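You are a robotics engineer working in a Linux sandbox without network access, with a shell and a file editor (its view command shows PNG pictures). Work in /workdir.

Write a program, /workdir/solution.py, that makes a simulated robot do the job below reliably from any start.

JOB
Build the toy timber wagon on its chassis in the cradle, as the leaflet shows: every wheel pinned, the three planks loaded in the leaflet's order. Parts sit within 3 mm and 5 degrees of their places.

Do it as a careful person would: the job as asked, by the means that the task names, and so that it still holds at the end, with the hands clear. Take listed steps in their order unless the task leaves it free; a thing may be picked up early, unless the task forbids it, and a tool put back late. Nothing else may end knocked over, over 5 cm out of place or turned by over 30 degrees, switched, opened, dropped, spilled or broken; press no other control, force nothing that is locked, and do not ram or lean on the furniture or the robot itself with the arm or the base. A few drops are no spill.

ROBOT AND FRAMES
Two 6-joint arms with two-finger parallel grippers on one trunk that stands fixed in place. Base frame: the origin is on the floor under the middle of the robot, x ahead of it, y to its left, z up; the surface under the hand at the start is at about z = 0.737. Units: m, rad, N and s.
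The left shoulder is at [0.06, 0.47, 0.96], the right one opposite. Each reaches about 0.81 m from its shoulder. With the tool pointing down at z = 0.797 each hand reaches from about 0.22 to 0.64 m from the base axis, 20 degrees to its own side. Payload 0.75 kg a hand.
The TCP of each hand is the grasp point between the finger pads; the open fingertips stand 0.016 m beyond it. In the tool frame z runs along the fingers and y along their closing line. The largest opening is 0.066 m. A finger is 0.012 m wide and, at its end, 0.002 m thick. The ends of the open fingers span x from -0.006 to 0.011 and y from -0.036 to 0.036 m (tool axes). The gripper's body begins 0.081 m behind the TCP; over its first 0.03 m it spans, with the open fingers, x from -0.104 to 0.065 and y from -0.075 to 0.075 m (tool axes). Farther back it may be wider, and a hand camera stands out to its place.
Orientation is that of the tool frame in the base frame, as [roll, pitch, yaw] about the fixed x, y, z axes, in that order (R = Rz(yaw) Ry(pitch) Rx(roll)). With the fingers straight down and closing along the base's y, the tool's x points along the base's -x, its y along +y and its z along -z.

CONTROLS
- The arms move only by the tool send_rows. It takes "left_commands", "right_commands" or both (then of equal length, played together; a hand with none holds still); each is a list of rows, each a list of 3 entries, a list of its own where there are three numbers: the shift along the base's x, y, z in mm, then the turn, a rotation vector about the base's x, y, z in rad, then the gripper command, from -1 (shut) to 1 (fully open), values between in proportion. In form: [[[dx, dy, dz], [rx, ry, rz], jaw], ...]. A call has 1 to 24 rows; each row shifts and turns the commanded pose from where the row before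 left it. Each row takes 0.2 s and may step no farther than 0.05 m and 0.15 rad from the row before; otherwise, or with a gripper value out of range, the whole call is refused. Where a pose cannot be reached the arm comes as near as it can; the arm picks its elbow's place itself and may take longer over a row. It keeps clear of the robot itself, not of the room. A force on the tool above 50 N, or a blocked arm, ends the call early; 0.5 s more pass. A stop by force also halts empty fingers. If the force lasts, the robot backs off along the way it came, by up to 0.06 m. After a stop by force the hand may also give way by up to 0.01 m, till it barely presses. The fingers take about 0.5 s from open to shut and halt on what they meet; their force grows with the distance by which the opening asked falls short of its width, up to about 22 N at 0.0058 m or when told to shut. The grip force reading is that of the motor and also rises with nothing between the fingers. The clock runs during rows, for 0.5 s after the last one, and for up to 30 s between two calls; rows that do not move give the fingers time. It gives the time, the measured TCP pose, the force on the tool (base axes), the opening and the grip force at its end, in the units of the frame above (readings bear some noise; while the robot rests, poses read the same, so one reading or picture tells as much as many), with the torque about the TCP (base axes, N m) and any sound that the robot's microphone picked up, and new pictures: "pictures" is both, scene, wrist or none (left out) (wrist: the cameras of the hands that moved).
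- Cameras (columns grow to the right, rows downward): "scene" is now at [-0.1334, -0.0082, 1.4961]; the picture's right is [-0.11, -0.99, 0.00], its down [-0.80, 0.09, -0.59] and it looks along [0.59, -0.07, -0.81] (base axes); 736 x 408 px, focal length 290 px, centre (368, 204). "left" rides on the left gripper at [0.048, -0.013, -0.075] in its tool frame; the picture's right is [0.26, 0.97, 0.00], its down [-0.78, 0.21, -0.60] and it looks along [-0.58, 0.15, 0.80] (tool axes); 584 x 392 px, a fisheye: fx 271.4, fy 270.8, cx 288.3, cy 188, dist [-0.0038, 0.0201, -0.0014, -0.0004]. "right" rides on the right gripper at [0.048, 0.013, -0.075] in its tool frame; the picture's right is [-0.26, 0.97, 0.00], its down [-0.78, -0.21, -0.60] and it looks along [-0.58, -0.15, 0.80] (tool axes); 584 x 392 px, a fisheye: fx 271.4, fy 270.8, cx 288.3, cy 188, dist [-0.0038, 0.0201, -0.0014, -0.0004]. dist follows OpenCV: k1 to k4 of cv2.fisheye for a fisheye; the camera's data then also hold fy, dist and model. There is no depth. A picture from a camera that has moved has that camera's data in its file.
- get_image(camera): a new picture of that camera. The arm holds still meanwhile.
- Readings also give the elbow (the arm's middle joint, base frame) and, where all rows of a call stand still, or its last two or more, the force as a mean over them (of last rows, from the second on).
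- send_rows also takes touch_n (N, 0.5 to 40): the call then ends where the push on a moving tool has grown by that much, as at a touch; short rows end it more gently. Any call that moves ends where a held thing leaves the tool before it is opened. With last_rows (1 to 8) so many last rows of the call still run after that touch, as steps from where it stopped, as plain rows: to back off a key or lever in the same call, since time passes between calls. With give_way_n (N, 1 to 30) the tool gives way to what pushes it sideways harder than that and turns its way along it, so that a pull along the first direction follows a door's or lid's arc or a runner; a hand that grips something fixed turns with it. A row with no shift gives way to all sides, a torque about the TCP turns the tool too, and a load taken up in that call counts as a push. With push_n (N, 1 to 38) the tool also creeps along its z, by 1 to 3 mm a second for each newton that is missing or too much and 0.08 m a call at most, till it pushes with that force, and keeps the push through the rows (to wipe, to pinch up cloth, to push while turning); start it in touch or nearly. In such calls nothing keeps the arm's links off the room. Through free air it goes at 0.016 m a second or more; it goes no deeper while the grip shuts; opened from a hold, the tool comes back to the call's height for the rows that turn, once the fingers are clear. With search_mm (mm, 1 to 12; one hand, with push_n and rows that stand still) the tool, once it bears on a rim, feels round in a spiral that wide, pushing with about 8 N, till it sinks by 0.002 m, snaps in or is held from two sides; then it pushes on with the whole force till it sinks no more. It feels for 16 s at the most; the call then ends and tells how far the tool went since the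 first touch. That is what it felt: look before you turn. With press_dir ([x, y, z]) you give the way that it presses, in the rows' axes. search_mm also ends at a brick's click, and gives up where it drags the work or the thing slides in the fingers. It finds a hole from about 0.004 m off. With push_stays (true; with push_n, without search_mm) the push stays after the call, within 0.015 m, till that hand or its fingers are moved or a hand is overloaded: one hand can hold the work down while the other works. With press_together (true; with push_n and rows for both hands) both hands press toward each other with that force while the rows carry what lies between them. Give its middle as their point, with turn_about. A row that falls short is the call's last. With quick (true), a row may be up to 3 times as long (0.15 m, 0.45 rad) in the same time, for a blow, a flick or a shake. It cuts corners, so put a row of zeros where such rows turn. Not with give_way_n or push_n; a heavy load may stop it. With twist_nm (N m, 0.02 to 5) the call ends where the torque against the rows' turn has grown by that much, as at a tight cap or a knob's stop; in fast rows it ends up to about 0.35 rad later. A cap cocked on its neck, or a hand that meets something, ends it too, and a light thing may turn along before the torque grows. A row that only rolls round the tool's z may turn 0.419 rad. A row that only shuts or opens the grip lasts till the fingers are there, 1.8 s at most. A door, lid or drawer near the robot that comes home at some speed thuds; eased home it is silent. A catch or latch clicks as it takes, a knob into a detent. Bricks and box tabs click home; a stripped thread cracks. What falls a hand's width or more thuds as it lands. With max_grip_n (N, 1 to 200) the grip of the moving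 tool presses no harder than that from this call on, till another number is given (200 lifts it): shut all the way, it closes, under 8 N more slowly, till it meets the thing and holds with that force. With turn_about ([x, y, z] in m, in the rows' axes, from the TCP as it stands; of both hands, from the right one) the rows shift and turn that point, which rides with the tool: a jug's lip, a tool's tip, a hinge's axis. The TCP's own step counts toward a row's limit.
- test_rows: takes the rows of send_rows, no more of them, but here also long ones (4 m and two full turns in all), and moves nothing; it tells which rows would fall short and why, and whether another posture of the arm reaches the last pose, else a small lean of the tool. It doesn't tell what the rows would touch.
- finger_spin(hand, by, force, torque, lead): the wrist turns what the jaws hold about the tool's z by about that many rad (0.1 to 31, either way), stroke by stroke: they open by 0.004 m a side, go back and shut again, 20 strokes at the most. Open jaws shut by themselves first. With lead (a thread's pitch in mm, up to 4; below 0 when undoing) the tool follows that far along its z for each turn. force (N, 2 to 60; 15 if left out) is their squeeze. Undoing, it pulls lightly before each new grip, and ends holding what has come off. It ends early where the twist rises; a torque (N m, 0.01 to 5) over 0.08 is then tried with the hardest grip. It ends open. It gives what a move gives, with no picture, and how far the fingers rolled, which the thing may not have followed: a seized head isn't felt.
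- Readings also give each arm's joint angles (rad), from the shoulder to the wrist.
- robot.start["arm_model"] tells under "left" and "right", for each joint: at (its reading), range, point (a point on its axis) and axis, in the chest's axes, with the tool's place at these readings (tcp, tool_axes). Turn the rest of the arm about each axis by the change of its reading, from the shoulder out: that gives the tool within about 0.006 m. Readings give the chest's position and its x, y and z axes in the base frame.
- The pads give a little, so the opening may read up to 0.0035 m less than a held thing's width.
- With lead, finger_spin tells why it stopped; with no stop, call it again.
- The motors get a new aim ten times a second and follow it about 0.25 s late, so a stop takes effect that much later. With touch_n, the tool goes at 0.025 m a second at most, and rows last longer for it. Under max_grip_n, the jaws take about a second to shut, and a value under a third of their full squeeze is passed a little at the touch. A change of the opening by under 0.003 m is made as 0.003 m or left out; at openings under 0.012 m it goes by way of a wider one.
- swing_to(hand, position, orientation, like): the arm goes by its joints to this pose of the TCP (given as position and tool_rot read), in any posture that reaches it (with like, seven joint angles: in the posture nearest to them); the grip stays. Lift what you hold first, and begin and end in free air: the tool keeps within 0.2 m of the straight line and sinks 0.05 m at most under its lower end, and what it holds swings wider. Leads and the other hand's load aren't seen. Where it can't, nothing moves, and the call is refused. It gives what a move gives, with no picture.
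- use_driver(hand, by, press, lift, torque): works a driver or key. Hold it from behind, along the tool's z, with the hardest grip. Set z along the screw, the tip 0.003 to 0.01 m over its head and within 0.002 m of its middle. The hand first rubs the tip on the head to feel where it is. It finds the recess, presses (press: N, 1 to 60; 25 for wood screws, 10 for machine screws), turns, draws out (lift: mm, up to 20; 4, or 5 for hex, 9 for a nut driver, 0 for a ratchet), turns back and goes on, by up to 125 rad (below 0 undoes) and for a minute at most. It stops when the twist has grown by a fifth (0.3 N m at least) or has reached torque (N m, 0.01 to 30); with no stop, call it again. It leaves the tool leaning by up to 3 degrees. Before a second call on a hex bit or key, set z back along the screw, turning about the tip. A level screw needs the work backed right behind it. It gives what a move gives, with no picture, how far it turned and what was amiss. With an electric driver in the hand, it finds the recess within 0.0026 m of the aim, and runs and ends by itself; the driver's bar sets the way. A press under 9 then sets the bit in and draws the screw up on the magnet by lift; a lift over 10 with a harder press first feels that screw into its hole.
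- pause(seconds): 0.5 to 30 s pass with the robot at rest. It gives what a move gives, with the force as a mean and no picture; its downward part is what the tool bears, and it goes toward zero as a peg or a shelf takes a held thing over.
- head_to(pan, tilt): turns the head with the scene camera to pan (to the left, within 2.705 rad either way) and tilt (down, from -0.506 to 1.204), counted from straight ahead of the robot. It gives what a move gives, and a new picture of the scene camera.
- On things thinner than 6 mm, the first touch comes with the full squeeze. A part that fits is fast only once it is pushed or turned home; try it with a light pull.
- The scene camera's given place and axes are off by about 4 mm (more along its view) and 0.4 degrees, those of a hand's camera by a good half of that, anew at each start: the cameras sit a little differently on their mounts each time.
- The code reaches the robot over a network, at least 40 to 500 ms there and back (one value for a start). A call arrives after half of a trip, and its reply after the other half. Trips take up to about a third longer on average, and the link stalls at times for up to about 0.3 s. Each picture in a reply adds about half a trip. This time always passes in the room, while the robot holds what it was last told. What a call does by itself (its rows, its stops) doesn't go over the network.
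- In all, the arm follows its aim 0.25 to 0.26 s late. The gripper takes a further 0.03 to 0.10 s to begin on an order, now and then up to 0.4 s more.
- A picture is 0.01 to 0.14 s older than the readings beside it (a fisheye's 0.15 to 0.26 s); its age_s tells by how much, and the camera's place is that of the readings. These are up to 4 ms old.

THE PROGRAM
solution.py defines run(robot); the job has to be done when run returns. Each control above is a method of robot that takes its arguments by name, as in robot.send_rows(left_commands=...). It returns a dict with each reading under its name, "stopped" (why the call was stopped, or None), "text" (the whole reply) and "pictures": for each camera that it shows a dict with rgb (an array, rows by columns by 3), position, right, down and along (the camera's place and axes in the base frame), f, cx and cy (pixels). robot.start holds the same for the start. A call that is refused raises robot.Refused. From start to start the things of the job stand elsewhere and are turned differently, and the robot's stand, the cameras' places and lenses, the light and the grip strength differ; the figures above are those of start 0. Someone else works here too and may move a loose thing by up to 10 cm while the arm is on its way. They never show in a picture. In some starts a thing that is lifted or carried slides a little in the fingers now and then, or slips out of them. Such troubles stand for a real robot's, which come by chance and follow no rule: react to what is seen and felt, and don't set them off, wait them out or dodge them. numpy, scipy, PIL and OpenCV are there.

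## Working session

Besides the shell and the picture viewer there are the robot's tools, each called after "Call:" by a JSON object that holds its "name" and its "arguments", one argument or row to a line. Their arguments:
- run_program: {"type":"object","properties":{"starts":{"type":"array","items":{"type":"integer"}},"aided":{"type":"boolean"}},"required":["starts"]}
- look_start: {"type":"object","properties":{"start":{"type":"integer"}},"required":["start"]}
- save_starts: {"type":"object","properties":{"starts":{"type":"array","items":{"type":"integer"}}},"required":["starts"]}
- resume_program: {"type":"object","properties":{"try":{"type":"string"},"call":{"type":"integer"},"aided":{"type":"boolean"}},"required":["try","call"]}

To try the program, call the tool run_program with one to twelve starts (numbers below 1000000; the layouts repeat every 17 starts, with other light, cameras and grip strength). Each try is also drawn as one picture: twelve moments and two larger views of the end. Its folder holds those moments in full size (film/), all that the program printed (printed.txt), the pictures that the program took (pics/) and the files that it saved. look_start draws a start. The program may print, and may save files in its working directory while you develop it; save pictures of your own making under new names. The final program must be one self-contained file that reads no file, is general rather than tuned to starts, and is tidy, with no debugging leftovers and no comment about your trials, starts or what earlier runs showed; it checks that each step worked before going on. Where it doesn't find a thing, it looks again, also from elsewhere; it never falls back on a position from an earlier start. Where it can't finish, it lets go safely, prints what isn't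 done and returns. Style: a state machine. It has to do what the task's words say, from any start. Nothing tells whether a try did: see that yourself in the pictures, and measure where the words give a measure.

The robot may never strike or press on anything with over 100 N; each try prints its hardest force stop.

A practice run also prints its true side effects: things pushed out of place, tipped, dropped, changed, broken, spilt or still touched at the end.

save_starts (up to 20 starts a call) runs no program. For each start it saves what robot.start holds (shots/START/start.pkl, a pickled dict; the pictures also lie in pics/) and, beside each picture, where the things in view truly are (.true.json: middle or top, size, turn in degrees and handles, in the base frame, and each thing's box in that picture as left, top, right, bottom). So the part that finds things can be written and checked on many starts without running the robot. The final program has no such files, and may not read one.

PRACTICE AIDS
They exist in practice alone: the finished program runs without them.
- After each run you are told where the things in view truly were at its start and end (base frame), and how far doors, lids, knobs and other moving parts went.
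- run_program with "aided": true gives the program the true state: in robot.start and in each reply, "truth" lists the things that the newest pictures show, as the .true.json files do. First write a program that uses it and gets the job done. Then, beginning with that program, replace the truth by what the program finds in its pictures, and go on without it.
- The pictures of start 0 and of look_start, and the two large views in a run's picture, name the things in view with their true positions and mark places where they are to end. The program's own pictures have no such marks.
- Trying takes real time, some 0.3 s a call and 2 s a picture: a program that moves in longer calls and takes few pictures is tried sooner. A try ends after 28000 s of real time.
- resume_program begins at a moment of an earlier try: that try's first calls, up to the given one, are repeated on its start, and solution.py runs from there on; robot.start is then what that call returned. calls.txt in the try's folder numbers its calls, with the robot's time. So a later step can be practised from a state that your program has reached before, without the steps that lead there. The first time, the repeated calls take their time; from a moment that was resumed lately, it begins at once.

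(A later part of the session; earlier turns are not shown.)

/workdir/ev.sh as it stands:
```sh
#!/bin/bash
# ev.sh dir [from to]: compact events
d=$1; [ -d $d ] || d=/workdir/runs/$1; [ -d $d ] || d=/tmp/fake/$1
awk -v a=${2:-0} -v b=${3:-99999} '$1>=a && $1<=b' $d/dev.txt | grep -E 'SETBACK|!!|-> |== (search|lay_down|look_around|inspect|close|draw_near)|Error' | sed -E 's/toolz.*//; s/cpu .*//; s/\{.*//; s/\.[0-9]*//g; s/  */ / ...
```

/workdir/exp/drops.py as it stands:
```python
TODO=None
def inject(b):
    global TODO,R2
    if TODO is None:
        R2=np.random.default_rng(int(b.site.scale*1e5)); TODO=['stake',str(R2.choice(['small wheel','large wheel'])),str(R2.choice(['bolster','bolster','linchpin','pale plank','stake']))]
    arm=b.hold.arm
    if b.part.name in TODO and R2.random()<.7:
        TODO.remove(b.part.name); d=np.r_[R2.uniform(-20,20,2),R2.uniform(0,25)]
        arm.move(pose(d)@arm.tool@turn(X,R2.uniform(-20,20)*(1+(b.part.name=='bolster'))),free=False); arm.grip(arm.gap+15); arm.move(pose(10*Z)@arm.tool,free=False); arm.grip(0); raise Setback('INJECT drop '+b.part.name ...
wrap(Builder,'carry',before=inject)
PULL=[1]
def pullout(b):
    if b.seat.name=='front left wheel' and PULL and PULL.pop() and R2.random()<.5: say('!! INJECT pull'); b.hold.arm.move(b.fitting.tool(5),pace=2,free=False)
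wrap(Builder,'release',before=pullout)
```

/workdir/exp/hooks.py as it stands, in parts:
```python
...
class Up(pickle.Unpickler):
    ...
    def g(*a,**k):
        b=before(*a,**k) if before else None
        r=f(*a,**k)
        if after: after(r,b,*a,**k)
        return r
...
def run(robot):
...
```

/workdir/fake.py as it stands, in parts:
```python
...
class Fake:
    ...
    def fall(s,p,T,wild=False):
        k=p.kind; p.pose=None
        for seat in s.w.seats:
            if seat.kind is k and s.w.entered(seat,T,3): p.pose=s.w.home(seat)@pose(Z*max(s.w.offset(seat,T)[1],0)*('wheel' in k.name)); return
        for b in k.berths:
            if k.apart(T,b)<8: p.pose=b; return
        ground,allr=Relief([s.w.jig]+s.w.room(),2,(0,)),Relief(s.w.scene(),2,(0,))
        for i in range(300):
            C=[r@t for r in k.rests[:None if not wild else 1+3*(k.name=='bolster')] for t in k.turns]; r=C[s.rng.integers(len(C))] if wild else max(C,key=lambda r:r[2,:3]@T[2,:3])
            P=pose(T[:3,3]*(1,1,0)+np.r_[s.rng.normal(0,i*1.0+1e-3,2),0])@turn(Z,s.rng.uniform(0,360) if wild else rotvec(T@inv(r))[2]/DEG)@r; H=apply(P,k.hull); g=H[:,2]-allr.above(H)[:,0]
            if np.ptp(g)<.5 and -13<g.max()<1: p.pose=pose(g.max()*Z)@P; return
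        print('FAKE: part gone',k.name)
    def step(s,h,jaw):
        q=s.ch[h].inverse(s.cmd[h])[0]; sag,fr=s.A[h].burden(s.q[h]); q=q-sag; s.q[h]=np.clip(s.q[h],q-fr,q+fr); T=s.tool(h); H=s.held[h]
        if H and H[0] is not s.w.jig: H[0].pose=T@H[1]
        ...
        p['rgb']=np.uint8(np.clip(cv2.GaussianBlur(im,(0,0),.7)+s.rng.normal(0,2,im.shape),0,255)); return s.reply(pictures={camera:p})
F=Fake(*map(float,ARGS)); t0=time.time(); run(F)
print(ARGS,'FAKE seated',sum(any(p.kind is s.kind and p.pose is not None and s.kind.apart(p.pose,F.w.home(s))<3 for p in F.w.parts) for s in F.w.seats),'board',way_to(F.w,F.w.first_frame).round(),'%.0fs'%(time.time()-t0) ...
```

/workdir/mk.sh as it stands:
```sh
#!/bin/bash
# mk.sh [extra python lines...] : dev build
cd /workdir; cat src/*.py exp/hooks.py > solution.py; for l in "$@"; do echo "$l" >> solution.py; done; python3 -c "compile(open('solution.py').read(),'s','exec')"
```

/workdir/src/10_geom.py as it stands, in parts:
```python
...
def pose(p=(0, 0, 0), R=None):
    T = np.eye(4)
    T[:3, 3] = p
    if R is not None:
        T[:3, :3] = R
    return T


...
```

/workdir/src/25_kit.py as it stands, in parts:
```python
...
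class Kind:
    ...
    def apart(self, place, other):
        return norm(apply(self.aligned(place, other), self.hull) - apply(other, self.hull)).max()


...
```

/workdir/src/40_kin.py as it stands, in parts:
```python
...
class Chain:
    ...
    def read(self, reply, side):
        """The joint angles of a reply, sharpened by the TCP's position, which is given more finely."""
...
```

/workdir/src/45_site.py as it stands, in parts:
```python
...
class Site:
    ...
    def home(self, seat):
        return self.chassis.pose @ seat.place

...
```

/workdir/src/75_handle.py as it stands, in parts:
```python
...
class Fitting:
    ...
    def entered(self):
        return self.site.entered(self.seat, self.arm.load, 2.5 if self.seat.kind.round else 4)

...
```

```bash
cd /workdir && awk '$1>=190 && $1<=300' /tmp/fake/2_7/dev.txt | grep -v ' mv ' | sed 's/  */ /g; s/\[ /[/g; s/ \]/]/g; s/F \[.*//' | cut -c1-150
```

```text
192 watch 0.96/747 1.00/147 1.00/148 1.00/148 fix [-0. -0.2 0.] inhand [0.1 0. -0.1 -0.1 0.1 -0.] gap 12.4 
192 off [0.6 -0. 36.2 0. -0.1 0.] depth 44.5 0.99/397
192 == press clock 430 cpu 63 board [-36.8 -131.1 0.4]
194 watch 0.99/764 1.00/129 1.00/130 1.00/130 fix [-0. -0.1 0.] inhand [0.1 0. -0.1 -0.1 0. -0.] gap 12.4 
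194 off [-1. -0.3 -0.9 -0.1 0.1 -0.] depth 44.5 0.99/381
194 == release clock 434 cpu 64 board [-36.8 -131.1 0.4]
194 !! INJECT pull
197 == check clock 440 cpu 64 board [-36.8 -131.1 0.4]
198 seat front left wheel 1 0.99/169 4.5 [-0. 0. 4.5 0.1 0. -0.] True 
202 look_at [-36.3 88.6 30.6] 0.97/1272
202 seat front left wheel 1 1.00/193 4.6 [0. 0. 4.6 0.2 -0.1 -0.] True 
204 look_at [-36.4 88.6 30.6] 0.98/1237
204 seat front left wheel 2 1.00/385 4.5 [-0. 0. 4.5 0.2 -0.1 -0.] True 
206 look_at [-36.3 88.6 30.6] 0.98/1173
206 seat front left wheel 3 1.00/550 4.5 [-0. 0. 4.5 0.1 -0.1 -0.] True 
206 ## SETBACK the front left wheel is not home
206 == recover clock 457 cpu 68 board [-36.8 -131.1 0.4]
206 == choose clock 457 cpu 68 board [-36.8 -131.1 0.4]
206 == review clock 457 cpu 68 board [-36.8 -131.1 0.4]
206 == pick clock 457 cpu 68 board [-36.8 -131.1 0.4]
206 small wheel [-36.3 58.6 30.6] -> front left wheel right cost 0.88 grip 0 risk 0 open 26 toolz [6.2 0. -7.9]
211 sight 0.99/906 1.00/169 fix [-0.1 -0. -0.1] d [-0.1 -0. -0.1] [0.1 0. -0.1] rel [-21.8 -0.1 28.1] 
213 sight 0.99/890 1.00/184 fix [-0.1 -0. -0.1] d [-0.1 -0. 0.] [-0. -0. -0.] rel [-10.8 -0. 13.8] 
215 == press clock 481 cpu 70 board [-36.8 -131.1 0.4]
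217 watch 0.99/811 1.00/115 1.00/115 1.00/115 fix [-0.1 -0. -0.1] inhand [-0.5 0. 0.3 -0. -0. -0.] gap 12.4 
217 off [2.2 0.1 -2.7 0. 0.4 -0.] depth 44.5 1.00/384
217 == release clock 483 cpu 70 board [-36.8 -131.1 0.4]
219 == check clock 488 cpu 70 board [-36.8 -131.1 0.4]
220 seat front left wheel 1 1.00/187 0.0 [-0. 0. -0.2 0. -0. -0.] True 
220 == choose clock 488 cpu 71 board [-36.8 -131.1 0.4]
220 == review clock 488 cpu 72 board [-36.8 -131.1 0.4]
220 == pick clock 488 cpu 72 board [-36.8 -131.1 0.4]
220 large wheel [-0.1 -196. 36.1] -> rear right wheel right cost 0.84 grip 0 risk 0 open 26 toolz [1. -0. -9.9]
224 sight 0.98/478 0.99/195 fix [0. 0. 0.] d [0.2 0. 0.] [0.1 0. -0.1] rel [3.4 -0. 34.5] 
226 sight 0.98/445 0.99/201 fix [-0. 0. -0.] d [0. -0. -0.] [0. -0. 0.] rel [1.7 -0. 16.5] 
230 watch 0.98/549 0.96/129 0.97/130 0.97/130 fix [0. 0. 0.] inhand [-0.1 -0. -0. 0.1 -0. -0.] gap 12.4 
230 == carry clock 507 cpu 73 board [-36.8 -131.1 0.4]
234 watch 0.96/429 0.99/137 1.00/138 1.00/138 fix [0.1 -0. 0.] inhand [-0.1 -0. -0. 0.1 -0. -0.] gap 12.4 
234 off [-0. 22.1 50.4 -0. 0.1 -0.] depth 44.5 0.98/350
234 == insert clock 519 cpu 74 board [-36.8 -131.1 0.4]
237 watch 0.99/425 1.00/138 1.00/138 1.00/138 fix [-0. -0. 0.] inhand [-0.1 -0. -0. 0.1 -0. -0.] gap 12.4 
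237 off [0. -0. 36. 0.1 -0.1 0.] depth 44.5 0.98/391
237 == press clock 525 cpu 75 board [-36.8 -131.1 0.4]
239 watch 0.98/477 1.00/132 1.00/132 1.00/131 fix [-0. 0. 0.] inhand [-0.1 -0. -0. 0.1 -0. -0.] gap 12.4 
239 off [-2.3 0.3 -4.3 0.1 0.4 0.1] depth 44.5 1.00/366
239 == release clock 530 cpu 76 board [-36.8 -131.1 0.4]
241 == check clock 534 cpu 76 board [-36.8 -131.1 0.4]
242 seat rear right wheel 1 0.02/2 inf [-2.2 0.3 -4.3 0.1 0.4 0.1] True 
245 look_at [91.5 -79.7 38.5] 0.81/588
245 seat rear right wheel 1 0.08/13 inf [-2.2 0.3 -4.3 0.1 0.4 0.1] True 
247 look_at [91.5 -79.7 38.5] 0.82/588
247 seat rear right wheel 2 0.08/25 inf [-2.2 0.3 -4.3 0.1 0.4 0.1] True 
249 look_at [91.5 -79.7 38.5] 0.81/695
249 seat rear right wheel 3 0.09/44 inf [-2.2 0.3 -4.3 0.1 0.4 0.1] True 
249 ## SETBACK the rear right wheel is not home
249 == recover clock 551 cpu 79 board [-36.8 -131.1 0.4]
249 == choose clock 551 cpu 79 board [-36.8 -131.1 0.4]
249 == search clock 551 cpu 79 board [-36.8 -131.1 0.4]
254 look_at [91.5 -49.7 0.] 0.97/582
254 ident large wheel 1 0.56 [54. -98.7 13.5] tilt 0 
259 look_at [54. -98.7 13.5] 0.94/698
261 look_at [54. -98.7 13.5] 0.98/768
261 ident large wheel 2 0.94 [36.8 -66.7 36.1] tilt 89 
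261 == choose clock 582 cpu 83 board [-36.8 -131.1 0.4]
261 == pick clock 582 cpu 84 board [-36.8 -131.1 0.4]
261 large wheel [36.8 -66.7 36.1] -> None right cost 2.86 grip 5 risk 0 open 36 toolz [1.4 5.7 -8.1]
264 sight 1.00/867 0.99/133 fix [-0. 0. 0.] d [-0.1 -0. -0.] [0. 0. -0.1] rel [-32.7 -3.1 46.7] 
266 sight 1.00/837 0.99/144 fix [-0. 0. 0.1] d [0.1 0. 0.1] [-0. -0. 0.1] rel [-21.9 -0.3 32.2] 
270 watch 0.98/670 1.00/181 1.00/181 1.00/180 fix [-0. -0. 0.1] inhand [-0.1 -0. -0.1 -0. 0. 0.] gap 21.9 
270 == put_aside clock 599 cpu 86 board [-36.8 -131.1 0.4]
273 watch 0.94/261 1.00/181 1.00/181 1.00/181 fix [-0. 0. 0.] inhand [-0.1 -0. -0.1 -0. 0. 0.] gap 21.9 
275 watch 0.94/252 1.00/181 1.00/180 1.00/181 fix [0. 0. 0.] inhand [-0.1 -0. -0.1 -0. 0. 0.] gap 21.9 
279 sight 0.95/321 0.99/146 fix [-0. 0. -0.] d [-0.1 -0. 0.] [-0. 0. -0.1] rel [-17.9 0.6 25.3] 
279 == choose clock 612 cpu 87 board [-36.8 -131.1 0.4]
279 == review clock 612 cpu 87 board [-36.8 -131.1 0.4]
279 == pick clock 612 cpu 87 board [-36.8 -131.1 0.4]
279 large wheel [-0. -196. 36.] -> rear right wheel right cost 2.23 grip 0 risk 0 open 26 toolz [1. -0. -9.9]
282 sight 0.98/480 0.98/196 fix [-0. 0. -0.] d [0.2 0. -0.] [0.1 -0. -0.] rel [3.5 -0.5 34.6] 
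284 sight 0.98/449 1.00/202 fix [-0. 0. -0.] d [0. 0. 0.] [-0.1 0. 0.] rel [1.7 -0.1 16.4] 
288 watch 0.98/546 0.98/131 0.98/130 0.98/131 fix [-0. 0.1 -0.] inhand [-0. -0. -0.1 0. -0. 0.] gap 12.4 
288 == carry clock 628 cpu 89 board [-36.8 -131.1 0.4]
291 watch 0.99/305 0.99/131 0.99/131 0.99/131 fix [-0.1 0. -0.] inhand [-0. -0. -0.1 0. -0. 0.] gap 12.4 
291 off [-0.1 22. 50.5 -0. 0. -0.] depth 44.5 0.99/268
291 == insert clock 633 cpu 90 board [-36.8 -131.1 0.4]
294 watch 1.00/266 0.99/131 1.00/132 0.99/131 fix [-0.1 0. -0.] inhand [-0. -0. -0.1 0. -0. 0.] gap 12.4 
294 off [-0.1 0. 36. 0.1 -0.1 0.] depth 44.5 0.97/180
294 == press clock 639 cpu 90 board [-36.8 -131.1 0.4]
296 watch 0.99/270 0.99/122 0.99/122 0.99/122 fix [-0.1 0. 0.] inhand [-0. -0. -0.1 0. -0. 0.] gap 12.4 
296 off [-2.5 0. -4.3 0.1 0.4 -0.] depth 44.5 0.99/101
296 == release clock 644 cpu 91 board [-36.8 -131.1 0.4]
298 == check clock 648 cpu 91 board [-36.8 -131.1 0.4]
299 seat rear right wheel 1 0.14/24 inf [-2.4 0. -4.3 0.1 0.4 -0.] True 
```

```bash
cd /workdir && ./ev.sh 6_8 | tail -15; cat t35.py
```

```text
377 pin [-122 121 5] -> front L pin L c1 g4
397 bolster [-130 50 9] -> rear bolster L c0 g18
411 ## INJECT drop bolster
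413 == search clock 884 
419 bolster [-110 65 9] -> rear bolster L c0 g14
439 bolster [-117 -107 9] -> front bolster R c0 g12
464 stake [19 -327 39] -> rear L stake R c1 g3
477 ## INJECT drop stake
479 == search clock 1016 
525 == search clock 1116 
576 stake [-24 -327 39] -> rear L stake R c1 g3
597 stake [-67 -327 39] -> rear R stake R c1 g7
623 stake [-110 -328 39] -> front L stake R c0 g2
644 == search clock 1359 
686 == close clock 1453 
from lg import *
ims=[];lab=[]
for a in sys.argv[4:]:
    r,ns=a.split(':'); g=Log('data/logs/'+r if '_' in r else 'data/logs/015_start'+r)
    for n in ns.split(','):
        ims.append(g.show(int(n.rstrip('r')),float(sys.argv[2]),int(sys.argv[3]) or None,n.endswith('r'))); lab.append(r+':'+n)
mont(ims,cols=int(sys.argv[1]),k=1,labels=lab)
```

```bash
cd /workdir && python3 - <<'E'
s=open('fake.py').read()
s=s.replace("if seat.kind is k and s.w.entered(seat,T,3):","if seat.kind is k and (s.w.entered(seat,T,3) or s.w.entered(seat,pose(s.w.home(seat)[:3,2]*6)@T,4)):")
s=s.replace("F=Fake(*map(float,ARGS)); t0=time.time(); run(F)\n","F=Fake(*map(float,ARGS)); t0=time.time(); run(F)\nfor p in F.w.parts:\n    if p.pose is None or not any(p.kind is s.kind and s.kind.apart(p.pose,F.w.home(s))<3 for s in F.w.seats): print('  loose',p.name,p.pose is not None and (p.pose[:3,3].round(),p.pose[:3,2].round(2)))\n")
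s=s.replace("if np.ptp(g)<.5 and -13<g.max()<1: p.pose=pose(g.max()*Z)@P; return","if np.ptp(g)<.5 and -13<g.max()<1:\n                p.pose=pose(g.max()*Z)@P\n                if hasattr(s,'clock'): print('FAKE fell',k.name,p.pose[:3,3].round(),p.pose[:3,2].round(2),flush=True)\n                return")
open('fake.py','w').write(s)
E
awk '$1>=470 && $1<=530' /tmp/fake/6_8/dev.txt | grep -v ' mv ' | sed 's/  */ /g; s/\[ /[/g; s/ \]/]/g; s/F \[.*//' | cut -c1-150
(timeout 570 python3 fake.py 2 7 > /tmp/f1.txt 2>&1 & timeout 570 python3 fake.py 6 8 > /tmp/f2.txt 2>&1; wait); cat /tmp/f1.txt /tmp/f2.txt
```

```text
473 watch 0.99/190 1.00/59 1.00/59 1.00/59 fix [-0.1 -0.1 -0.1] inhand [0.1 0. -0.5 -0. -0.2 0.] gap 8.5 
473 == carry clock 1006 cpu 140 board [-52.9 -1.6 -0.]
477 ## SETBACK INJECT drop stake
477 == recover clock 1012 cpu 140 board [-52.9 -1.6 -0.]
479 == choose clock 1016 cpu 140 board [-52.9 -1.6 -0.]
479 == search clock 1016 cpu 140 board [-52.9 -1.6 -0.]
481 look_at [-4.4 -320.4 0.] 0.94/352
481 ident stake 1 0.50 [13.4 -294.2 26.5] tilt 35 
483 look_at [13.4 -294.2 26.5] 0.97/429
486 look_at [13.4 -294.2 26.5] 0.94/294
488 look_at [60. -325. 0.] 0.96/370
488 ident stake 1 0.53 [0.2 -295.1 29.9] tilt 18 
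490 look_at [0.2 -295.1 29.9] 0.98/414
492 look_at [0.2 -295.1 29.9] 0.96/329
492 ident stake 2 0.54 [-4.2 -294.9 30.7] tilt 12 
494 look_at [-130. -325. -0.] 0.96/490
496 look_at [60. -195. 0.] 0.97/569
498 look_at [60. -455. 0.] 0.98/254
500 look_at [-130. -195. -0.] 0.96/982
502 look_at [-130. -455. -0.] 0.99/149
504 look_at [60. -65. 0.] 0.99/857
509 look_at [-130. -65. -0.] 0.98/936
511 look_at [60. 65. 0.] 0.98/952
513 look_at [-130. 65. 0.] 0.96/1121
515 look_at [60. 195. 0.] 0.96/674
517 look_at [-130. 195. 0.] 0.96/1136
519 look_at [60. 325. 0.] 0.98/496
521 look_at [-130. 325. 0.] 0.97/815
523 look_at [60. 455. 0.] 0.93/251
525 look_at [-130. 455. 0.] 0.85/200
525 == choose clock 1116 cpu 161 board [-52.9 -1.6 -0.]
525 == search clock 1116 cpu 161 board [-52.9 -1.6 -0.]
528 look_at [-4.4 -320.4 0.] 0.95/419
528 ident stake 1 0.63 [26.3 -311.1 23.2] tilt 46 
FAKE fell bolster [-130.   50.   10.] [0. 0. 1.]
FAKE fell small wheel [ -98. -154.   29.] [-0. -1.  0.]
Setback: INJECT drop small wheel
Setback: the front left wheel is not home
FAKE fell linchpin [-114. -118.    5.] [-0.7  0.7  0. ]
FAKE fell stake [ -24. -342.   31.] [0. 0. 1.]
Setback: INJECT drop stake
FAKE fell stake [ -46. -356.   31.] [0. 0. 1.]
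Setback: INJECT drop stake
Not done: front left stake, front right stake, dark plank, pale plank, reddish plank
seated 12 calls 835 clock 1801 cpu 293
  loose dark plank (array([-48., 277.,  13.]), array([0., 0., 1.]))
  loose pale plank (array([-48., 352.,  13.]), array([0., 0., 1.]))
  loose reddish plank (array([102., 258.,  13.]), array([0., 0., 1.]))
  loose stake (array([ -46., -356.,   31.]), array([0., 0., 1.]))
  loose stake (array([ -24., -342.,   31.]), array([0., 0., 1.]))
['2', '7'] FAKE seated 12 board 6.0 306s
FAKE fell bolster [-130.   50.   10.] [0. 0. 1.]
FAKE fell linchpin [-114.  -46.    5.] [-1.  0.  0.]
FAKE fell small wheel [ -89. -168.   29.] [ 0. -1.  0.]
Setback: INJECT drop small wheel
FAKE fell linchpin [-122.  121.    5.] [0.7 0.7 0. ]
FAKE fell linchpin [-122.  122.    5.] [-0.7 -0.7  0. ]
FAKE fell bolster [-111.   65.   10.] [0. 0. 1.]
Setback: INJECT drop bolster
FAKE fell stake [  -9. -300.   31.] [0. 0. 1.]
Setback: INJECT drop stake
Not done: front right stake, dark plank, pale plank, reddish plank
seated 13 calls 710 clock 1512 cpu 234
  loose dark plank (array([-48., 280.,  13.]), array([0., 0., 1.]))
  loose pale plank (array([-48., 355.,  13.]), array([0., 0., 1.]))
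  loose reddish plank (array([103., 260.,  13.]), array([0., 0., 1.]))
  loose stake (array([  -9., -300.,   31.]), array([0., 0., 1.]))
['6', '8'] FAKE seated 13 board 5.0 247s
```

```bash
cd /workdir && ./mk.sh "LIMIT=2800" "$(cat exp/drops.py)" && tail -5 solution.py | cut -c1-150; rm -rf runs/017*; free -m; df -h . | tail -1
```

```text
wrap(Builder,'carry',before=inject)
PULL=[1]
def pullout(b):
    if b.seat.name=='front left wheel' and PULL and PULL.pop() and R2.random()<.5: say('!! INJECT pull'); b.hold.arm.move(b.fitting.tool(5),pace=2,fre
wrap(Builder,'release',before=pullout)
               total        used        free      shared  buff/cache   available
Mem:            3984         384        3478          13         379        3600
Swap:              0           0           0
/dev/vda        252G  6.8G   75G   9% /
```

Call:
{"name": "run_program", "arguments": {
  "starts": [51,52,53,54,55,56,57,58],
  "aided": true
}}

```text
start 51: the program ran to its end; ended at 1790 s after 816 calls; force stops 0; side effects: wagon stake0 on the floor; picture: runs/018_start51/film.png
truly, at the start (base frame, m): small wheel middle [0.488, 0.114, 0.776], turned -143.0 degrees; linchpin middle [0.501, -0.325, 0.769], turned 81.0 degrees; small wheel middle [0.446, -0.269, 0.776], turned -143.0 degrees; linchpin middle [0.394, -0.13, 0.754], turned 161.0 degrees; large wheel middle [0.582, 0.104, 0.784], turned -6.0 degrees; large wheel middle [0.539, -0.279, 0.784], turned -6.0 degrees; linchpin middle [0.641, -0.293, 0.754], turned 96.0 degrees; wagon bolster middle [0.428, -0.036, 0.758], turned 102.0 degrees; wagon bolster middle [0.433, 0.056, 0.758], turned -21.0 degrees; wagon stake middle [0.418, -0.393, 0.787], turned -96.0 degrees; wagon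 stake middle [0.46, -0.398, 0.787], turned -96.0 degrees; wagon stake middle [0.502, -0.403, 0.787], turned -96.0 degrees; wagon stake middle [0.544, -0.407, 0.787], turned -96.0 degrees; dark toy plank middle [0.544, 0.188, 0.762], turned -96.0 degrees; pale toy plank middle [0.552, 0.261, 0.762], turned -96.0 degrees; reddish toy plank middle [0.688, 0.153, 0.762], turned -6.0 degrees
truly, at the end (base frame, m): small wheel middle [0.53, -0.029, 0.778], turned -6.0 degrees; linchpin middle [0.532, -0.01, 0.783], turned -57.0 degrees; small wheel middle [0.519, -0.137, 0.778], turned -6.0 degrees; linchpin middle [0.516, -0.156, 0.783], turned -164.0 degrees; large wheel middle [0.657, -0.044, 0.785], turned -6.0 degrees; large wheel middle [0.646, -0.149, 0.785], turned -6.0 degrees; wagon bolster middle [0.651, -0.097, 0.819], turned 86.0 degrees; wagon bolster middle [0.524, -0.084, 0.819], turned 84.0 degrees; wagon stake middle [0.228, -0.099, 0.002], turned 160.0 degrees; wagon stake middle [0.485, -0.4, 0.776], turned -87.0 degrees; wagon stake middle [0.65, -0.123, 0.845], turned -146.0 degrees; wagon stake middle [0.654, -0.07, 0.845], turned -176.0 degrees; dark toy plank middle [0.543, 0.189, 0.762], turned -96.0 degrees; pale toy plank middle [0.551, 0.261, 0.762], turned -96.0 degrees; reddish toy plank middle [0.688, 0.154, 0.762], turned -6.0 degrees
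Setback: the linchpin is not where it was
Setback: INJECT drop stake
Setback: INJECT drop stake
Not done: front left stake, front right stake, dark plank, pale plank, reddish plank
seated 12 calls 816 clock 1790 cpu 206

start 52: the program ran to its end; ended at 2089 s after 847 calls; force stops 0; side effects: none; picture: runs/018_start52/film.png
truly, at the start (base frame, m): small wheel middle [0.485, 0.211, 0.789], turned -11.0 degrees; linchpin middle [0.448, -0.439, 0.754], turned 56.0 degrees; small wheel middle [0.41, -0.177, 0.789], turned -11.0 degrees; linchpin middle [0.467, -0.219, 0.766], turned 67.0 degrees; large wheel middle [0.58, 0.193, 0.797], turned -11.0 degrees; linchpin middle [0.405, -0.341, 0.766], turned 74.0 degrees; large wheel middle [0.505, -0.195, 0.797], turned -11.0 degrees; linchpin middle [0.351, -0.319, 0.766], turned 27.0 degrees; wagon bolster middle [0.415, 0.063, 0.77], turned -120.0 degrees; wagon bolster middle [0.593, -0.159, 0.77], turned 63.0 degrees; wagon stake middle [0.371, -0.302, 0.8], turned -101.0 degrees; wagon stake middle [0.414, -0.31, 0.8], turned -101.0 degrees; wagon stake middle [0.456, -0.318, 0.8], turned -101.0 degrees; wagon stake middle [0.499, -0.326, 0.8], turned -101.0 degrees; dark toy plank middle [0.548, 0.282, 0.774], turned -101.0 degrees; pale toy plank middle [0.562, 0.356, 0.774], turned -101.0 degrees
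truly, at the end (base frame, m): small wheel middle [0.493, -0.048, 0.791], turned -11.0 degrees; small wheel middle [0.515, 0.06, 0.791], turned -11.0 degrees; linchpin middle [0.618, -0.093, 0.804], turned -7.0 degrees; large wheel middle [0.643, 0.034, 0.798], turned -11.0 degrees; large wheel middle [0.622, -0.072, 0.798], turned -11.0 degrees; linchpin middle [0.49, -0.068, 0.796], turned 153.0 degrees; wagon bolster middle [0.633, -0.019, 0.834], turned -99.0 degrees; wagon bolster middle [0.504, 0.007, 0.834], turned 79.0 degrees; wagon stake middle [0.498, -0.02, 0.86], turned -33.0 degrees; wagon stake middle [0.628, -0.046, 0.86], turned -140.0 degrees; wagon stake middle [0.637, 0.008, 0.86], turned 156.0 degrees; dark toy plank middle [0.568, -0.005, 0.849], turned 79.0 degrees; pale toy plank middle [0.567, -0.006, 0.86], turned 79.0 degrees; reddish toy plank middle [0.569, -0.006, 0.872], turned 78.0 degrees; plywood panel middle [0.359, -0.862, 0.821], turned -99.0 degrees
Setback: INJECT drop small wheel
Setback: the front left wheel is not home
Setback: INJECT drop stake
Setback: INJECT drop stake
true 17 worst [('front right wheel', 1.4), ('rear right wheel', 1.2)] tilt 4
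The wagon is built.
seated 17 calls 847 clock 2088 cpu 189

start 53: the program ran to its end; ended at 2259 s after 1002 calls; force stops 0; side effects: none; picture: runs/018_start53/film.png
truly, at the start (base frame, m): small wheel middle [0.295, 0.328, 0.776], turned 15.0 degrees; linchpin middle [0.274, 0.128, 0.753], turned -127.0 degrees; small wheel middle [0.395, -0.049, 0.776], turned 15.0 degrees; linchpin middle [0.39, -0.198, 0.753], turned 174.0 degrees; large wheel middle [0.387, 0.353, 0.783], turned 15.0 degrees; linchpin middle [0.482, 0.059, 0.753], turned -18.0 degrees; large wheel middle [0.487, -0.025, 0.783], turned 15.0 degrees; wagon bolster middle [0.279, 0.254, 0.757], turned -149.0 degrees; wagon bolster middle [0.401, 0.283, 0.757], turned 11.0 degrees; wagon stake middle [0.414, -0.178, 0.787], turned -75.0 degrees; wagon stake middle [0.456, -0.167, 0.787], turned -75.0 degrees; wagon stake middle [0.497, -0.156, 0.787], turned -75.0 degrees; wagon stake middle [0.539, -0.145, 0.787], turned -75.0 degrees; dark toy plank middle [0.321, 0.419, 0.761], turned -75.0 degrees; pale toy plank middle [0.301, 0.491, 0.761], turned -75.0 degrees; reddish toy plank middle [0.47, 0.439, 0.761], turned 15.0 degrees
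truly, at the end (base frame, m): small wheel middle [0.389, 0.207, 0.777], turned -165.0 degrees; small wheel middle [0.418, 0.101, 0.777], turned 15.0 degrees; linchpin middle [0.384, 0.227, 0.783], turned -122.0 degrees; large wheel middle [0.515, 0.24, 0.785], turned 15.0 degrees; large wheel middle [0.543, 0.136, 0.785], turned -165.0 degrees; wagon bolster middle [0.529, 0.188, 0.819], turned -76.0 degrees; wagon bolster middle [0.403, 0.155, 0.819], turned -73.0 degrees; wagon stake middle [0.395, 0.181, 0.845], turned 10.0 degrees; wagon stake middle [0.535, 0.162, 0.845], turned 10.0 degrees; wagon stake middle [0.481, -0.154, 0.801], turned -78.0 degrees; wagon stake middle [0.522, 0.214, 0.845], turned 32.0 degrees; dark toy plank middle [0.32, 0.419, 0.761], turned -75.0 degrees; pale toy plank middle [0.301, 0.49, 0.761], turned -75.0 degrees; reddish toy plank middle [0.47, 0.439, 0.761], turned 15.0 degrees; plywood panel middle [0.647, -0.691, 0.807], turned -73.0 degrees; wagon chassis middle [0.452, 0.168, 0.794], turned -75.0 degrees
Setback: INJECT drop large wheel
Setback: INJECT drop bolster
Setback: INJECT drop stake
Setback: the stake is not where it was
Setback: the stake is not where it was
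Setback: the fingers did not close on the stake
Setback: the fingers did not close on the stake
Setback: the fingers did not close on the stake
Setback: the fingers did not close on the stake
Setback: the fingers did not close on the stake
Setback: the stake is not where it was
Setback: no way was found to fit the front right stake
Setback: the stake is not where it was
Setback: the fingers did not close on the stake
Setback: the fingers did not close on the stake
Setback: stopped in row 4 (left hand): the held thing left the tool; the commanded pose is now the measured one
Not done: front right stake, dark plank, pale plank, reddish plank
seated 13 calls 1000 clock 2259 cpu 240

start 54: the program ran to its end; ended at 1349 s after 639 calls; force stops 0; side effects: none; picture: runs/018_start54/film.png
truly, at the start (base frame, m): small wheel middle [0.451, 0.187, 0.788], turned 1.0 degrees; linchpin middle [0.501, -0.177, 0.764], turned 37.0 degrees; small wheel middle [0.459, -0.221, 0.788], turned 1.0 degrees; linchpin middle [0.595, -0.244, 0.764], turned 104.0 degrees; large wheel middle [0.551, 0.189, 0.796], turned -49.0 degrees; linchpin middle [0.657, -0.319, 0.764], turned -106.0 degrees; large wheel middle [0.559, -0.22, 0.796], turned -49.0 degrees; linchpin middle [0.616, -0.393, 0.764], turned -89.0 degrees; wagon bolster middle [0.37, 0.179, 0.768], turned 93.0 degrees; wagon bolster middle [0.384, -0.253, 0.768], turned 99.0 degrees; wagon stake middle [0.447, -0.356, 0.799], turned -89.0 degrees; wagon stake middle [0.492, -0.356, 0.799], turned -89.0 degrees; wagon stake middle [0.536, -0.355, 0.799], turned -89.0 degrees; wagon stake middle [0.581, -0.354, 0.799], turned -89.0 degrees; dark toy plank middle [0.5, 0.273, 0.772],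 turned -89.0 degrees; pale toy plank middle [0.498, 0.351, 0.772], turned -89.0 degrees
truly, at the end (base frame, m): small wheel middle [0.508, 0.042, 0.789], turned -178.0 degrees; linchpin middle [0.649, -0.087, 0.803], turned 172.0 degrees; small wheel middle [0.512, -0.071, 0.789], turned 2.0 degrees; linchpin middle [0.508, 0.063, 0.795], turned 81.0 degrees; large wheel middle [0.644, 0.046, 0.797], turned 2.0 degrees; linchpin middle [0.513, -0.092, 0.795], turned 140.0 degrees; large wheel middle [0.648, -0.065, 0.797], turned 2.0 degrees; wagon bolster middle [0.646, -0.01, 0.834], turned -86.0 degrees; wagon bolster middle [0.51, -0.014, 0.834], turned -87.0 degrees; wagon stake middle [0.511, -0.043, 0.861], turned -6.0 degrees; wagon stake middle [0.509, 0.014, 0.861], turned 35.0 degrees; wagon stake middle [0.647, -0.038, 0.861], turned 80.0 degrees; wagon stake middle [0.644, 0.018, 0.861], turned 36.0 degrees; dark toy plank middle [0.578, -0.011, 0.85], turned 92.0 degrees; pale toy plank middle [0.577, -0.012, 0.862], turned 91.0 degrees; reddish toy plank middle [0.579, -0.011, 0.874], turned 91.0 degrees
Setback: INJECT drop small wheel
Setback: INJECT drop bolster
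true 17 worst [('reddish plank', 2.0), ('rear left stake', 1.7)] tilt 4
The wagon is built.
seated 17 calls 639 clock 1349 cpu 137

start 55: the program ran to its end; ended at 1649 s after 684 calls; force stops 0; side effects: none; picture: runs/018_start55/film.png
truly, at the start (base frame, m): small wheel middle [0.406, 0.127, 0.773], turned -14.0 degrees; linchpin middle [0.26, -0.458, 0.749], turned -171.0 degrees; small wheel middle [0.31, -0.266, 0.773], turned -14.0 degrees; linchpin middle [0.435, -0.361, 0.749], turned 150.0 degrees; large wheel middle [0.502, 0.104, 0.781], turned -14.0 degrees; linchpin middle [0.478, -0.269, 0.749], turned -170.0 degrees; large wheel middle [0.406, -0.29, 0.781], turned -14.0 degrees; linchpin middle [0.261, -0.424, 0.749], turned -130.0 degrees; wagon bolster middle [0.334, -0.002, 0.753], turned -104.0 degrees; wagon bolster middle [0.293, -0.033, 0.753], turned 84.0 degrees; wagon stake middle [0.264, -0.392, 0.784], turned -104.0 degrees; wagon stake middle [0.307, -0.403, 0.784], turned -104.0 degrees; wagon stake middle [0.35, -0.414, 0.784], turned -104.0 degrees; wagon stake middle [0.393, -0.424, 0.784], turned -104.0 degrees; dark toy plank middle [0.474, 0.197, 0.757], turned -104.0 degrees; pale toy plank middle [0.493, 0.272, 0.757], turned -104.0 degrees
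truly, at the end (base frame, m): small wheel middle [0.406, -0.139, 0.774], turned -14.0 degrees; small wheel middle [0.432, -0.031, 0.774], turned -14.0 degrees; linchpin middle [0.401, -0.16, 0.78], turned -102.0 degrees; large wheel middle [0.563, -0.063, 0.782], turned -14.0 degrees; linchpin middle [0.532, -0.192, 0.788], turned -117.0 degrees; large wheel middle [0.537, -0.171, 0.782], turned -14.0 degrees; linchpin middle [0.438, -0.01, 0.78], turned 79.0 degrees; wagon bolster middle [0.55, -0.117, 0.818], turned -104.0 degrees; wagon stake middle [0.265, -0.394, 0.784], turned -104.0 degrees; wagon stake middle [0.308, -0.404, 0.784], turned -104.0 degrees; wagon stake middle [0.352, -0.415, 0.784], turned -104.0 degrees; wagon stake middle [0.395, -0.425, 0.784], turned -104.0 degrees; dark toy plank middle [0.475, 0.196, 0.757], turned -104.0 degrees; pale toy plank middle [0.493, 0.271, 0.757], turned -104.0 degrees; reddish toy plank middle [0.621, 0.14, 0.757], turned -14.0 degrees
Setback: INJECT drop small wheel
Setback: stopped in row 5 (left hand): the held thing left the tool; the commanded pose is now the measured one
Setback: the linchpin is not where it was
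Setback: INJECT drop bolster
Not done: front bolster, rear left stake, rear right stake, front left stake, front right stake, dark plank, pale plank, reddish plank
seated 9 calls 684 clock 1649 cpu 151

start 56: the program ran to its end; ended at 1534 s after 732 calls; force stops 0; side effects: none; picture: runs/018_start56/film.png
truly, at the start (base frame, m): small wheel middle [0.429, 0.262, 0.786], turned 0.0 degrees; linchpin middle [0.424, -0.308, 0.763], turned -48.0 degrees; small wheel middle [0.428, -0.134, 0.786], turned 0.0 degrees; linchpin middle [0.372, -0.317, 0.763], turned 124.0 degrees; large wheel middle [0.526, 0.262, 0.794], turned 0.0 degrees; linchpin middle [0.336, 0.013, 0.764], turned -132.0 degrees; large wheel middle [0.525, -0.134, 0.794], turned 0.0 degrees; linchpin middle [0.594, -0.113, 0.763], turned -160.0 degrees; wagon bolster middle [0.5, 0.206, 0.767], turned 161.0 degrees; wagon bolster middle [0.362, -0.236, 0.767], turned 56.0 degrees; wagon stake middle [0.413, -0.264, 0.797], turned -90.0 degrees; wagon stake middle [0.457, -0.264, 0.797], turned -90.0 degrees; wagon stake middle [0.5, -0.264, 0.797], turned -90.0 degrees; wagon stake middle [0.544, -0.264, 0.797], turned -90.0 degrees; dark toy plank middle [0.478, 0.344, 0.771], turned -90.0 degrees; pale toy plank middle [0.478, 0.419, 0.771], turned -90.0 degrees
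truly, at the end (base frame, m): small wheel middle [0.489, 0.119, 0.787], turned -1.0 degrees; linchpin middle [0.488, -0.01, 0.793], turned -170.0 degrees; small wheel middle [0.488, 0.01, 0.787], turned -1.0 degrees; large wheel middle [0.62, 0.118, 0.795], turned 0.0 degrees; linchpin middle [0.619, -0.012, 0.801], turned -55.0 degrees; large wheel middle [0.619, 0.009, 0.795], turned -1.0 degrees; linchpin middle [0.49, 0.14, 0.793], turned 79.0 degrees; wagon bolster middle [0.62, 0.064, 0.83], turned 89.0 degrees; wagon bolster middle [0.489, 0.065, 0.83], turned -91.0 degrees; wagon stake middle [0.488, 0.038, 0.856], turned -139.0 degrees; wagon stake middle [0.489, 0.093, 0.856], turned -114.0 degrees; wagon stake middle [0.619, 0.036, 0.856], turned -151.0 degrees; wagon stake middle [0.62, 0.092, 0.856], turned 170.0 degrees; dark toy plank middle [0.554, 0.065, 0.846], turned 90.0 degrees; pale toy plank middle [0.554, 0.065, 0.857], turned 90.0 degrees; reddish toy plank middle [0.555, 0.064, 0.869], turned 89.0 degrees
Setback: INJECT drop large wheel
Setback: the bolster is not where it was
Setback: INJECT drop bolster
Setback: INJECT drop stake
true 17 worst [('reddish plank', 1.2), ('front left wheel', 1.1)] tilt 4
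The wagon is built.
seated 17 calls 732 clock 1534 cpu 157

start 57: the program ran to its end; ended at 1477 s after 648 calls; force stops 0; side effects: wagon pin1 on the floor; picture: runs/018_start57/film.png
truly, at the start (base frame, m): small wheel middle [0.373, 0.23, 0.781], turned 6.0 degrees; linchpin middle [0.618, -0.09, 0.758], turned 150.0 degrees; small wheel middle [0.413, -0.164, 0.781], turned 6.0 degrees; linchpin middle [0.321, -0.048, 0.758], turned 50.0 degrees; large wheel middle [0.469, 0.239, 0.789], turned 6.0 degrees; linchpin middle [0.41, -0.323, 0.758], turned -62.0 degrees; large wheel middle [0.509, -0.154, 0.789], turned 6.0 degrees; linchpin middle [0.444, -0.09, 0.758], turned -59.0 degrees; wagon bolster middle [0.412, 0.168, 0.762], turned 36.0 degrees; wagon bolster middle [0.383, -0.076, 0.762], turned 6.0 degrees; wagon stake middle [0.411, -0.294, 0.792], turned -84.0 degrees; wagon stake middle [0.455, -0.29, 0.792], turned -84.0 degrees; wagon stake middle [0.498, -0.286, 0.792], turned -84.0 degrees; wagon stake middle [0.541, -0.281, 0.792], turned -84.0 degrees; dark toy plank middle [0.413, 0.316, 0.766], turned -84.0 degrees; pale toy plank middle [0.405, 0.391, 0.766], turned -84.0 degrees
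truly, at the end (base frame, m): small wheel middle [0.449, 0.093, 0.783], turned -174.0 degrees; small wheel middle [0.461, -0.015, 0.783], turned 6.0 degrees; linchpin middle [0.294, -0.093, 0.007], turned 61.0 degrees; large wheel middle [0.591, -0.001, 0.79], turned 6.0 degrees; linchpin middle [0.463, -0.037, 0.788], turned 155.0 degrees; large wheel middle [0.579, 0.107, 0.79], turned 6.0 degrees; linchpin middle [0.594, -0.022, 0.796], turned 52.0 degrees; wagon bolster middle [0.358, 0.08, 0.762], turned 6.0 degrees; wagon bolster middle [0.385, -0.077, 0.762], turned 6.0 degrees; wagon stake middle [0.414, -0.295, 0.792], turned -84.0 degrees; wagon stake middle [0.457, -0.29, 0.792], turned -84.0 degrees; wagon stake middle [0.501, -0.286, 0.792], turned -84.0 degrees; wagon stake middle [0.544, -0.281, 0.792], turned -84.0 degrees; dark toy plank middle [0.415, 0.316, 0.766], turned -84.0 degrees; pale toy plank middle [0.407, 0.391, 0.766], turned -84.0 degrees; reddish toy plank middle [0.567, 0.312, 0.766], turned 6.0 degrees
Setback: INJECT drop large wheel
Setback: the left arm cannot go straight there
Setback: the left arm cannot go straight there
Setback: the large wheel is not where it was
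Setback: INJECT drop linchpin
Not done: front left linchpin, rear bolster, front bolster, rear left stake, rear right stake, front left stake, front right stake, dark plank, pale plank, reddish plank
seated 7 calls 648 clock 1477 cpu 153

start 58: the program ran to its end; ended at 1619 s after 769 calls; force stops 0; side effects: none; picture: runs/018_start58/film.png
truly, at the start (base frame, m): small wheel middle [0.419, 0.284, 0.788], turned 5.0 degrees; linchpin middle [0.471, -0.042, 0.764], turned 48.0 degrees; small wheel middle [0.454, -0.114, 0.788], turned 5.0 degrees; linchpin middle [0.425, -0.265, 0.764], turned -92.0 degrees; large wheel middle [0.516, 0.292, 0.795], turned 5.0 degrees; linchpin middle [0.689, -0.112, 0.764], turned -34.0 degrees; large wheel middle [0.551, -0.105, 0.795], turned 5.0 degrees; linchpin middle [0.411, -0.321, 0.764], turned -55.0 degrees; wagon bolster middle [0.384, 0.21, 0.768], turned -99.0 degrees; wagon bolster middle [0.394, -0.115, 0.768], turned -90.0 degrees; wagon stake middle [0.451, -0.246, 0.798], turned -85.0 degrees; wagon stake middle [0.494, -0.242, 0.798], turned -85.0 degrees; wagon stake middle [0.538, -0.239, 0.798], turned -85.0 degrees; wagon stake middle [0.582, -0.235, 0.798], turned -85.0 degrees; dark toy plank middle [0.46, 0.371, 0.772], turned -85.0 degrees; pale toy plank middle [0.454, 0.446, 0.772], turned -85.0 degrees
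truly, at the end (base frame, m): small wheel middle [0.488, 0.141, 0.789], turned -175.0 degrees; linchpin middle [0.5, 0.011, 0.795], turned 83.0 degrees; small wheel middle [0.497, 0.031, 0.789], turned 5.0 degrees; linchpin middle [0.486, 0.163, 0.795], turned 37.0 degrees; large wheel middle [0.62, 0.153, 0.797], turned 5.0 degrees; linchpin middle [0.631, 0.023, 0.802], turned 159.0 degrees; large wheel middle [0.629, 0.044, 0.797], turned 5.0 degrees; wagon bolster middle [0.624, 0.098, 0.832], turned 96.0 degrees; wagon bolster middle [0.493, 0.087, 0.832], turned 95.0 degrees; wagon stake middle [0.627, 0.071, 0.858], turned 179.0 degrees; wagon stake middle [0.495, 0.059, 0.858], turned -176.0 degrees; wagon stake middle [0.49, 0.114, 0.858], turned -65.0 degrees; dark toy plank middle [0.558, 0.092, 0.848], turned 95.0 degrees; pale toy plank middle [0.558, 0.092, 0.859], turned 94.0 degrees; reddish toy plank middle [0.558, 0.092, 0.871], turned 94.0 degrees; plywood panel middle [0.593, -0.785, 0.819], turned -83.0 degrees
Setback: INJECT drop small wheel
Setback: INJECT drop stake
Setback: INJECT drop stake
Setback: the stake is not where it was
true 17 worst [('front right stake', 1.1), ('front left wheel', 1.1)] tilt 4
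The wagon is built.
seated 17 calls 769 clock 1619 cpu 166
```

```bash
cd /workdir && for d in runs/018_*; do mkdir -p data/logs/$(basename $d); cp -r $d/* data/logs/$(basename $d)/; done; du -sh data/logs; ./ev.sh 018_start51 440; echo; ./ev.sh 018_start53 540; echo; ./ev.sh 018_start55 300; echo; ./ev.sh 018_start57 150
```

```text
3.3G	data/logs
444 stake [-23 -319 38] -> rear R stake R c0 g2
468 stake [-65 -319 38] -> front L stake R c0 g2
481 ## INJECT drop stake
483 == search clock 1004 
529 == search clock 1113 
581 stake [-108 -319 38] -> front L stake R c0 g2
592 !! ['heard: thud'] 
594 ## INJECT drop stake
596 == look_around clock 1266 
608 == search clock 1300 
658 == search clock 1421 
705 == search clock 1530 
750 == search clock 1630 
791 == close clock 1727 

560 stake [-67 -325 39] -> rear R stake R c1 g3
584 stake [-110 -325 39] -> front L stake R c0 g2
604 stake [-121 562 90] -> front R stake L c0 g2
609 ## the stake is not where it was
609 == search clock 1322 
670 == search clock 1458 
716 == search clock 1571 
723 stake [-140 491 87] -> front R stake L c1 g3
727 ## the stake is not where it was
727 == look_around clock 1600 
746 == search clock 1653 
768 stake [-123 555 91] -> front R stake L c1 g4
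777 ## the fingers did not close on the stake
779 stake [-123 558 91] -> front R stake L c1 g9
788 ## the fingers did not close on the stake
790 == look_around clock 1739 
809 stake [-122 558 91] -> front R stake L c1 g10
821 ## the fingers did not close on the stake
823 stake [-122 556 91] -> front R stake L c1 g5
834 ## the fingers did not close on the stake
836 == look_around clock 1848 
856 stake [-122 559 94] -> front R stake L c1 g8
869 ## the fingers did not close on the stake
871 stake [-121 563 93] -> front R stake L c1 g6
874 ## the stake is not where it was
874 == look_around clock 1947 
891 == search clock 1996 
901 ## no way was found to fit the front R stake
901 stake [-145 467 19] -> None L c5 g7 risk 1
904 ## the stake is not where it was
904 == look_around clock 2032 
921 == search clock 2079 
929 stake [-114 591 91] -> front R stake L c1 g7
937 ## the fingers did not close on the stake
939 stake [-113 588 91] -> front R stake L c2 g2
948 ## the fingers did not close on the stake
950 == close clock 2142 
968 !! ['stopped in row 4 (left hand): the held thing L the tool; the commanded pose is now the measured one']
968 ## stopped in row 4 (left hand): the held thing L the tool; the commanded pose is now the measured one
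972 == close clock 2189 

308 pin [-101 -389 6] -> None R c1 g44
335 pin [-115 -116 5] -> rear L pin L c1 g4
356 pin [-116 -360 8] -> None R c3 g128 risk 1
382 pin [-116 -121 5] -> front L pin L c1 g4
385 ## the pin is not where it was
385 == search clock 865 
399 pin [-76 -153 5] -> front L pin L c1 g3
421 bolster [-170 19 10] -> rear bolster R c1 g16
435 !! ['heard: thud'] 
437 ## INJECT drop bolster
439 == search clock 980 
495 == search clock 1138 
553 bolster [-138 58 10] -> None L c1 g8
573 bolster [-115 -116 9] -> rear bolster R c1 g20
596 == search clock 1394 
659 == close clock 1587 

168 small wheel [-96 197 29] -> front L wheel L c0 g0
190 large wheel [-0 -197 36] -> rear R wheel R c0 g0
204 ## INJECT drop large wheel
206 == search clock 467 
212 large wheel [0 197 36] -> rear R wheel L c2 g0
225 ## the L arm cannot go straight there
225 ## the L arm cannot go straight there
225 == lay_down clock 507 
232 == search clock 526 
238 large wheel [-121 123 37] -> rear R wheel R c1 g0
262 large wheel [4 -228 24] -> None R c3 g3
266 ## the large wheel is not where it was
266 == search clock 594 
272 large wheel [35 -232 26] -> None R c4 g4
291 large wheel [-122 122 13] -> rear L wheel L c3 g4
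320 pin [-171 -81 5] -> rear R pin R c0 g4
331 !! ['heard: thud, thud'] 
333 ## INJECT drop pin
335 == search clock 726 
387 == search clock 868 
439 pin [-128 -45 5] -> rear R pin R c2 g5
468 small wheel [-36 -57 30] -> front R wheel L c1 g0
488 pin [-121 -363 5] -> front R pin R c2 g4
510 pin [124 -140 5] -> None R c1 g13
535 pin [-118 120 5] -> rear L pin L c0 g3
557 == search clock 1240 
624 == close clock 1422 
```

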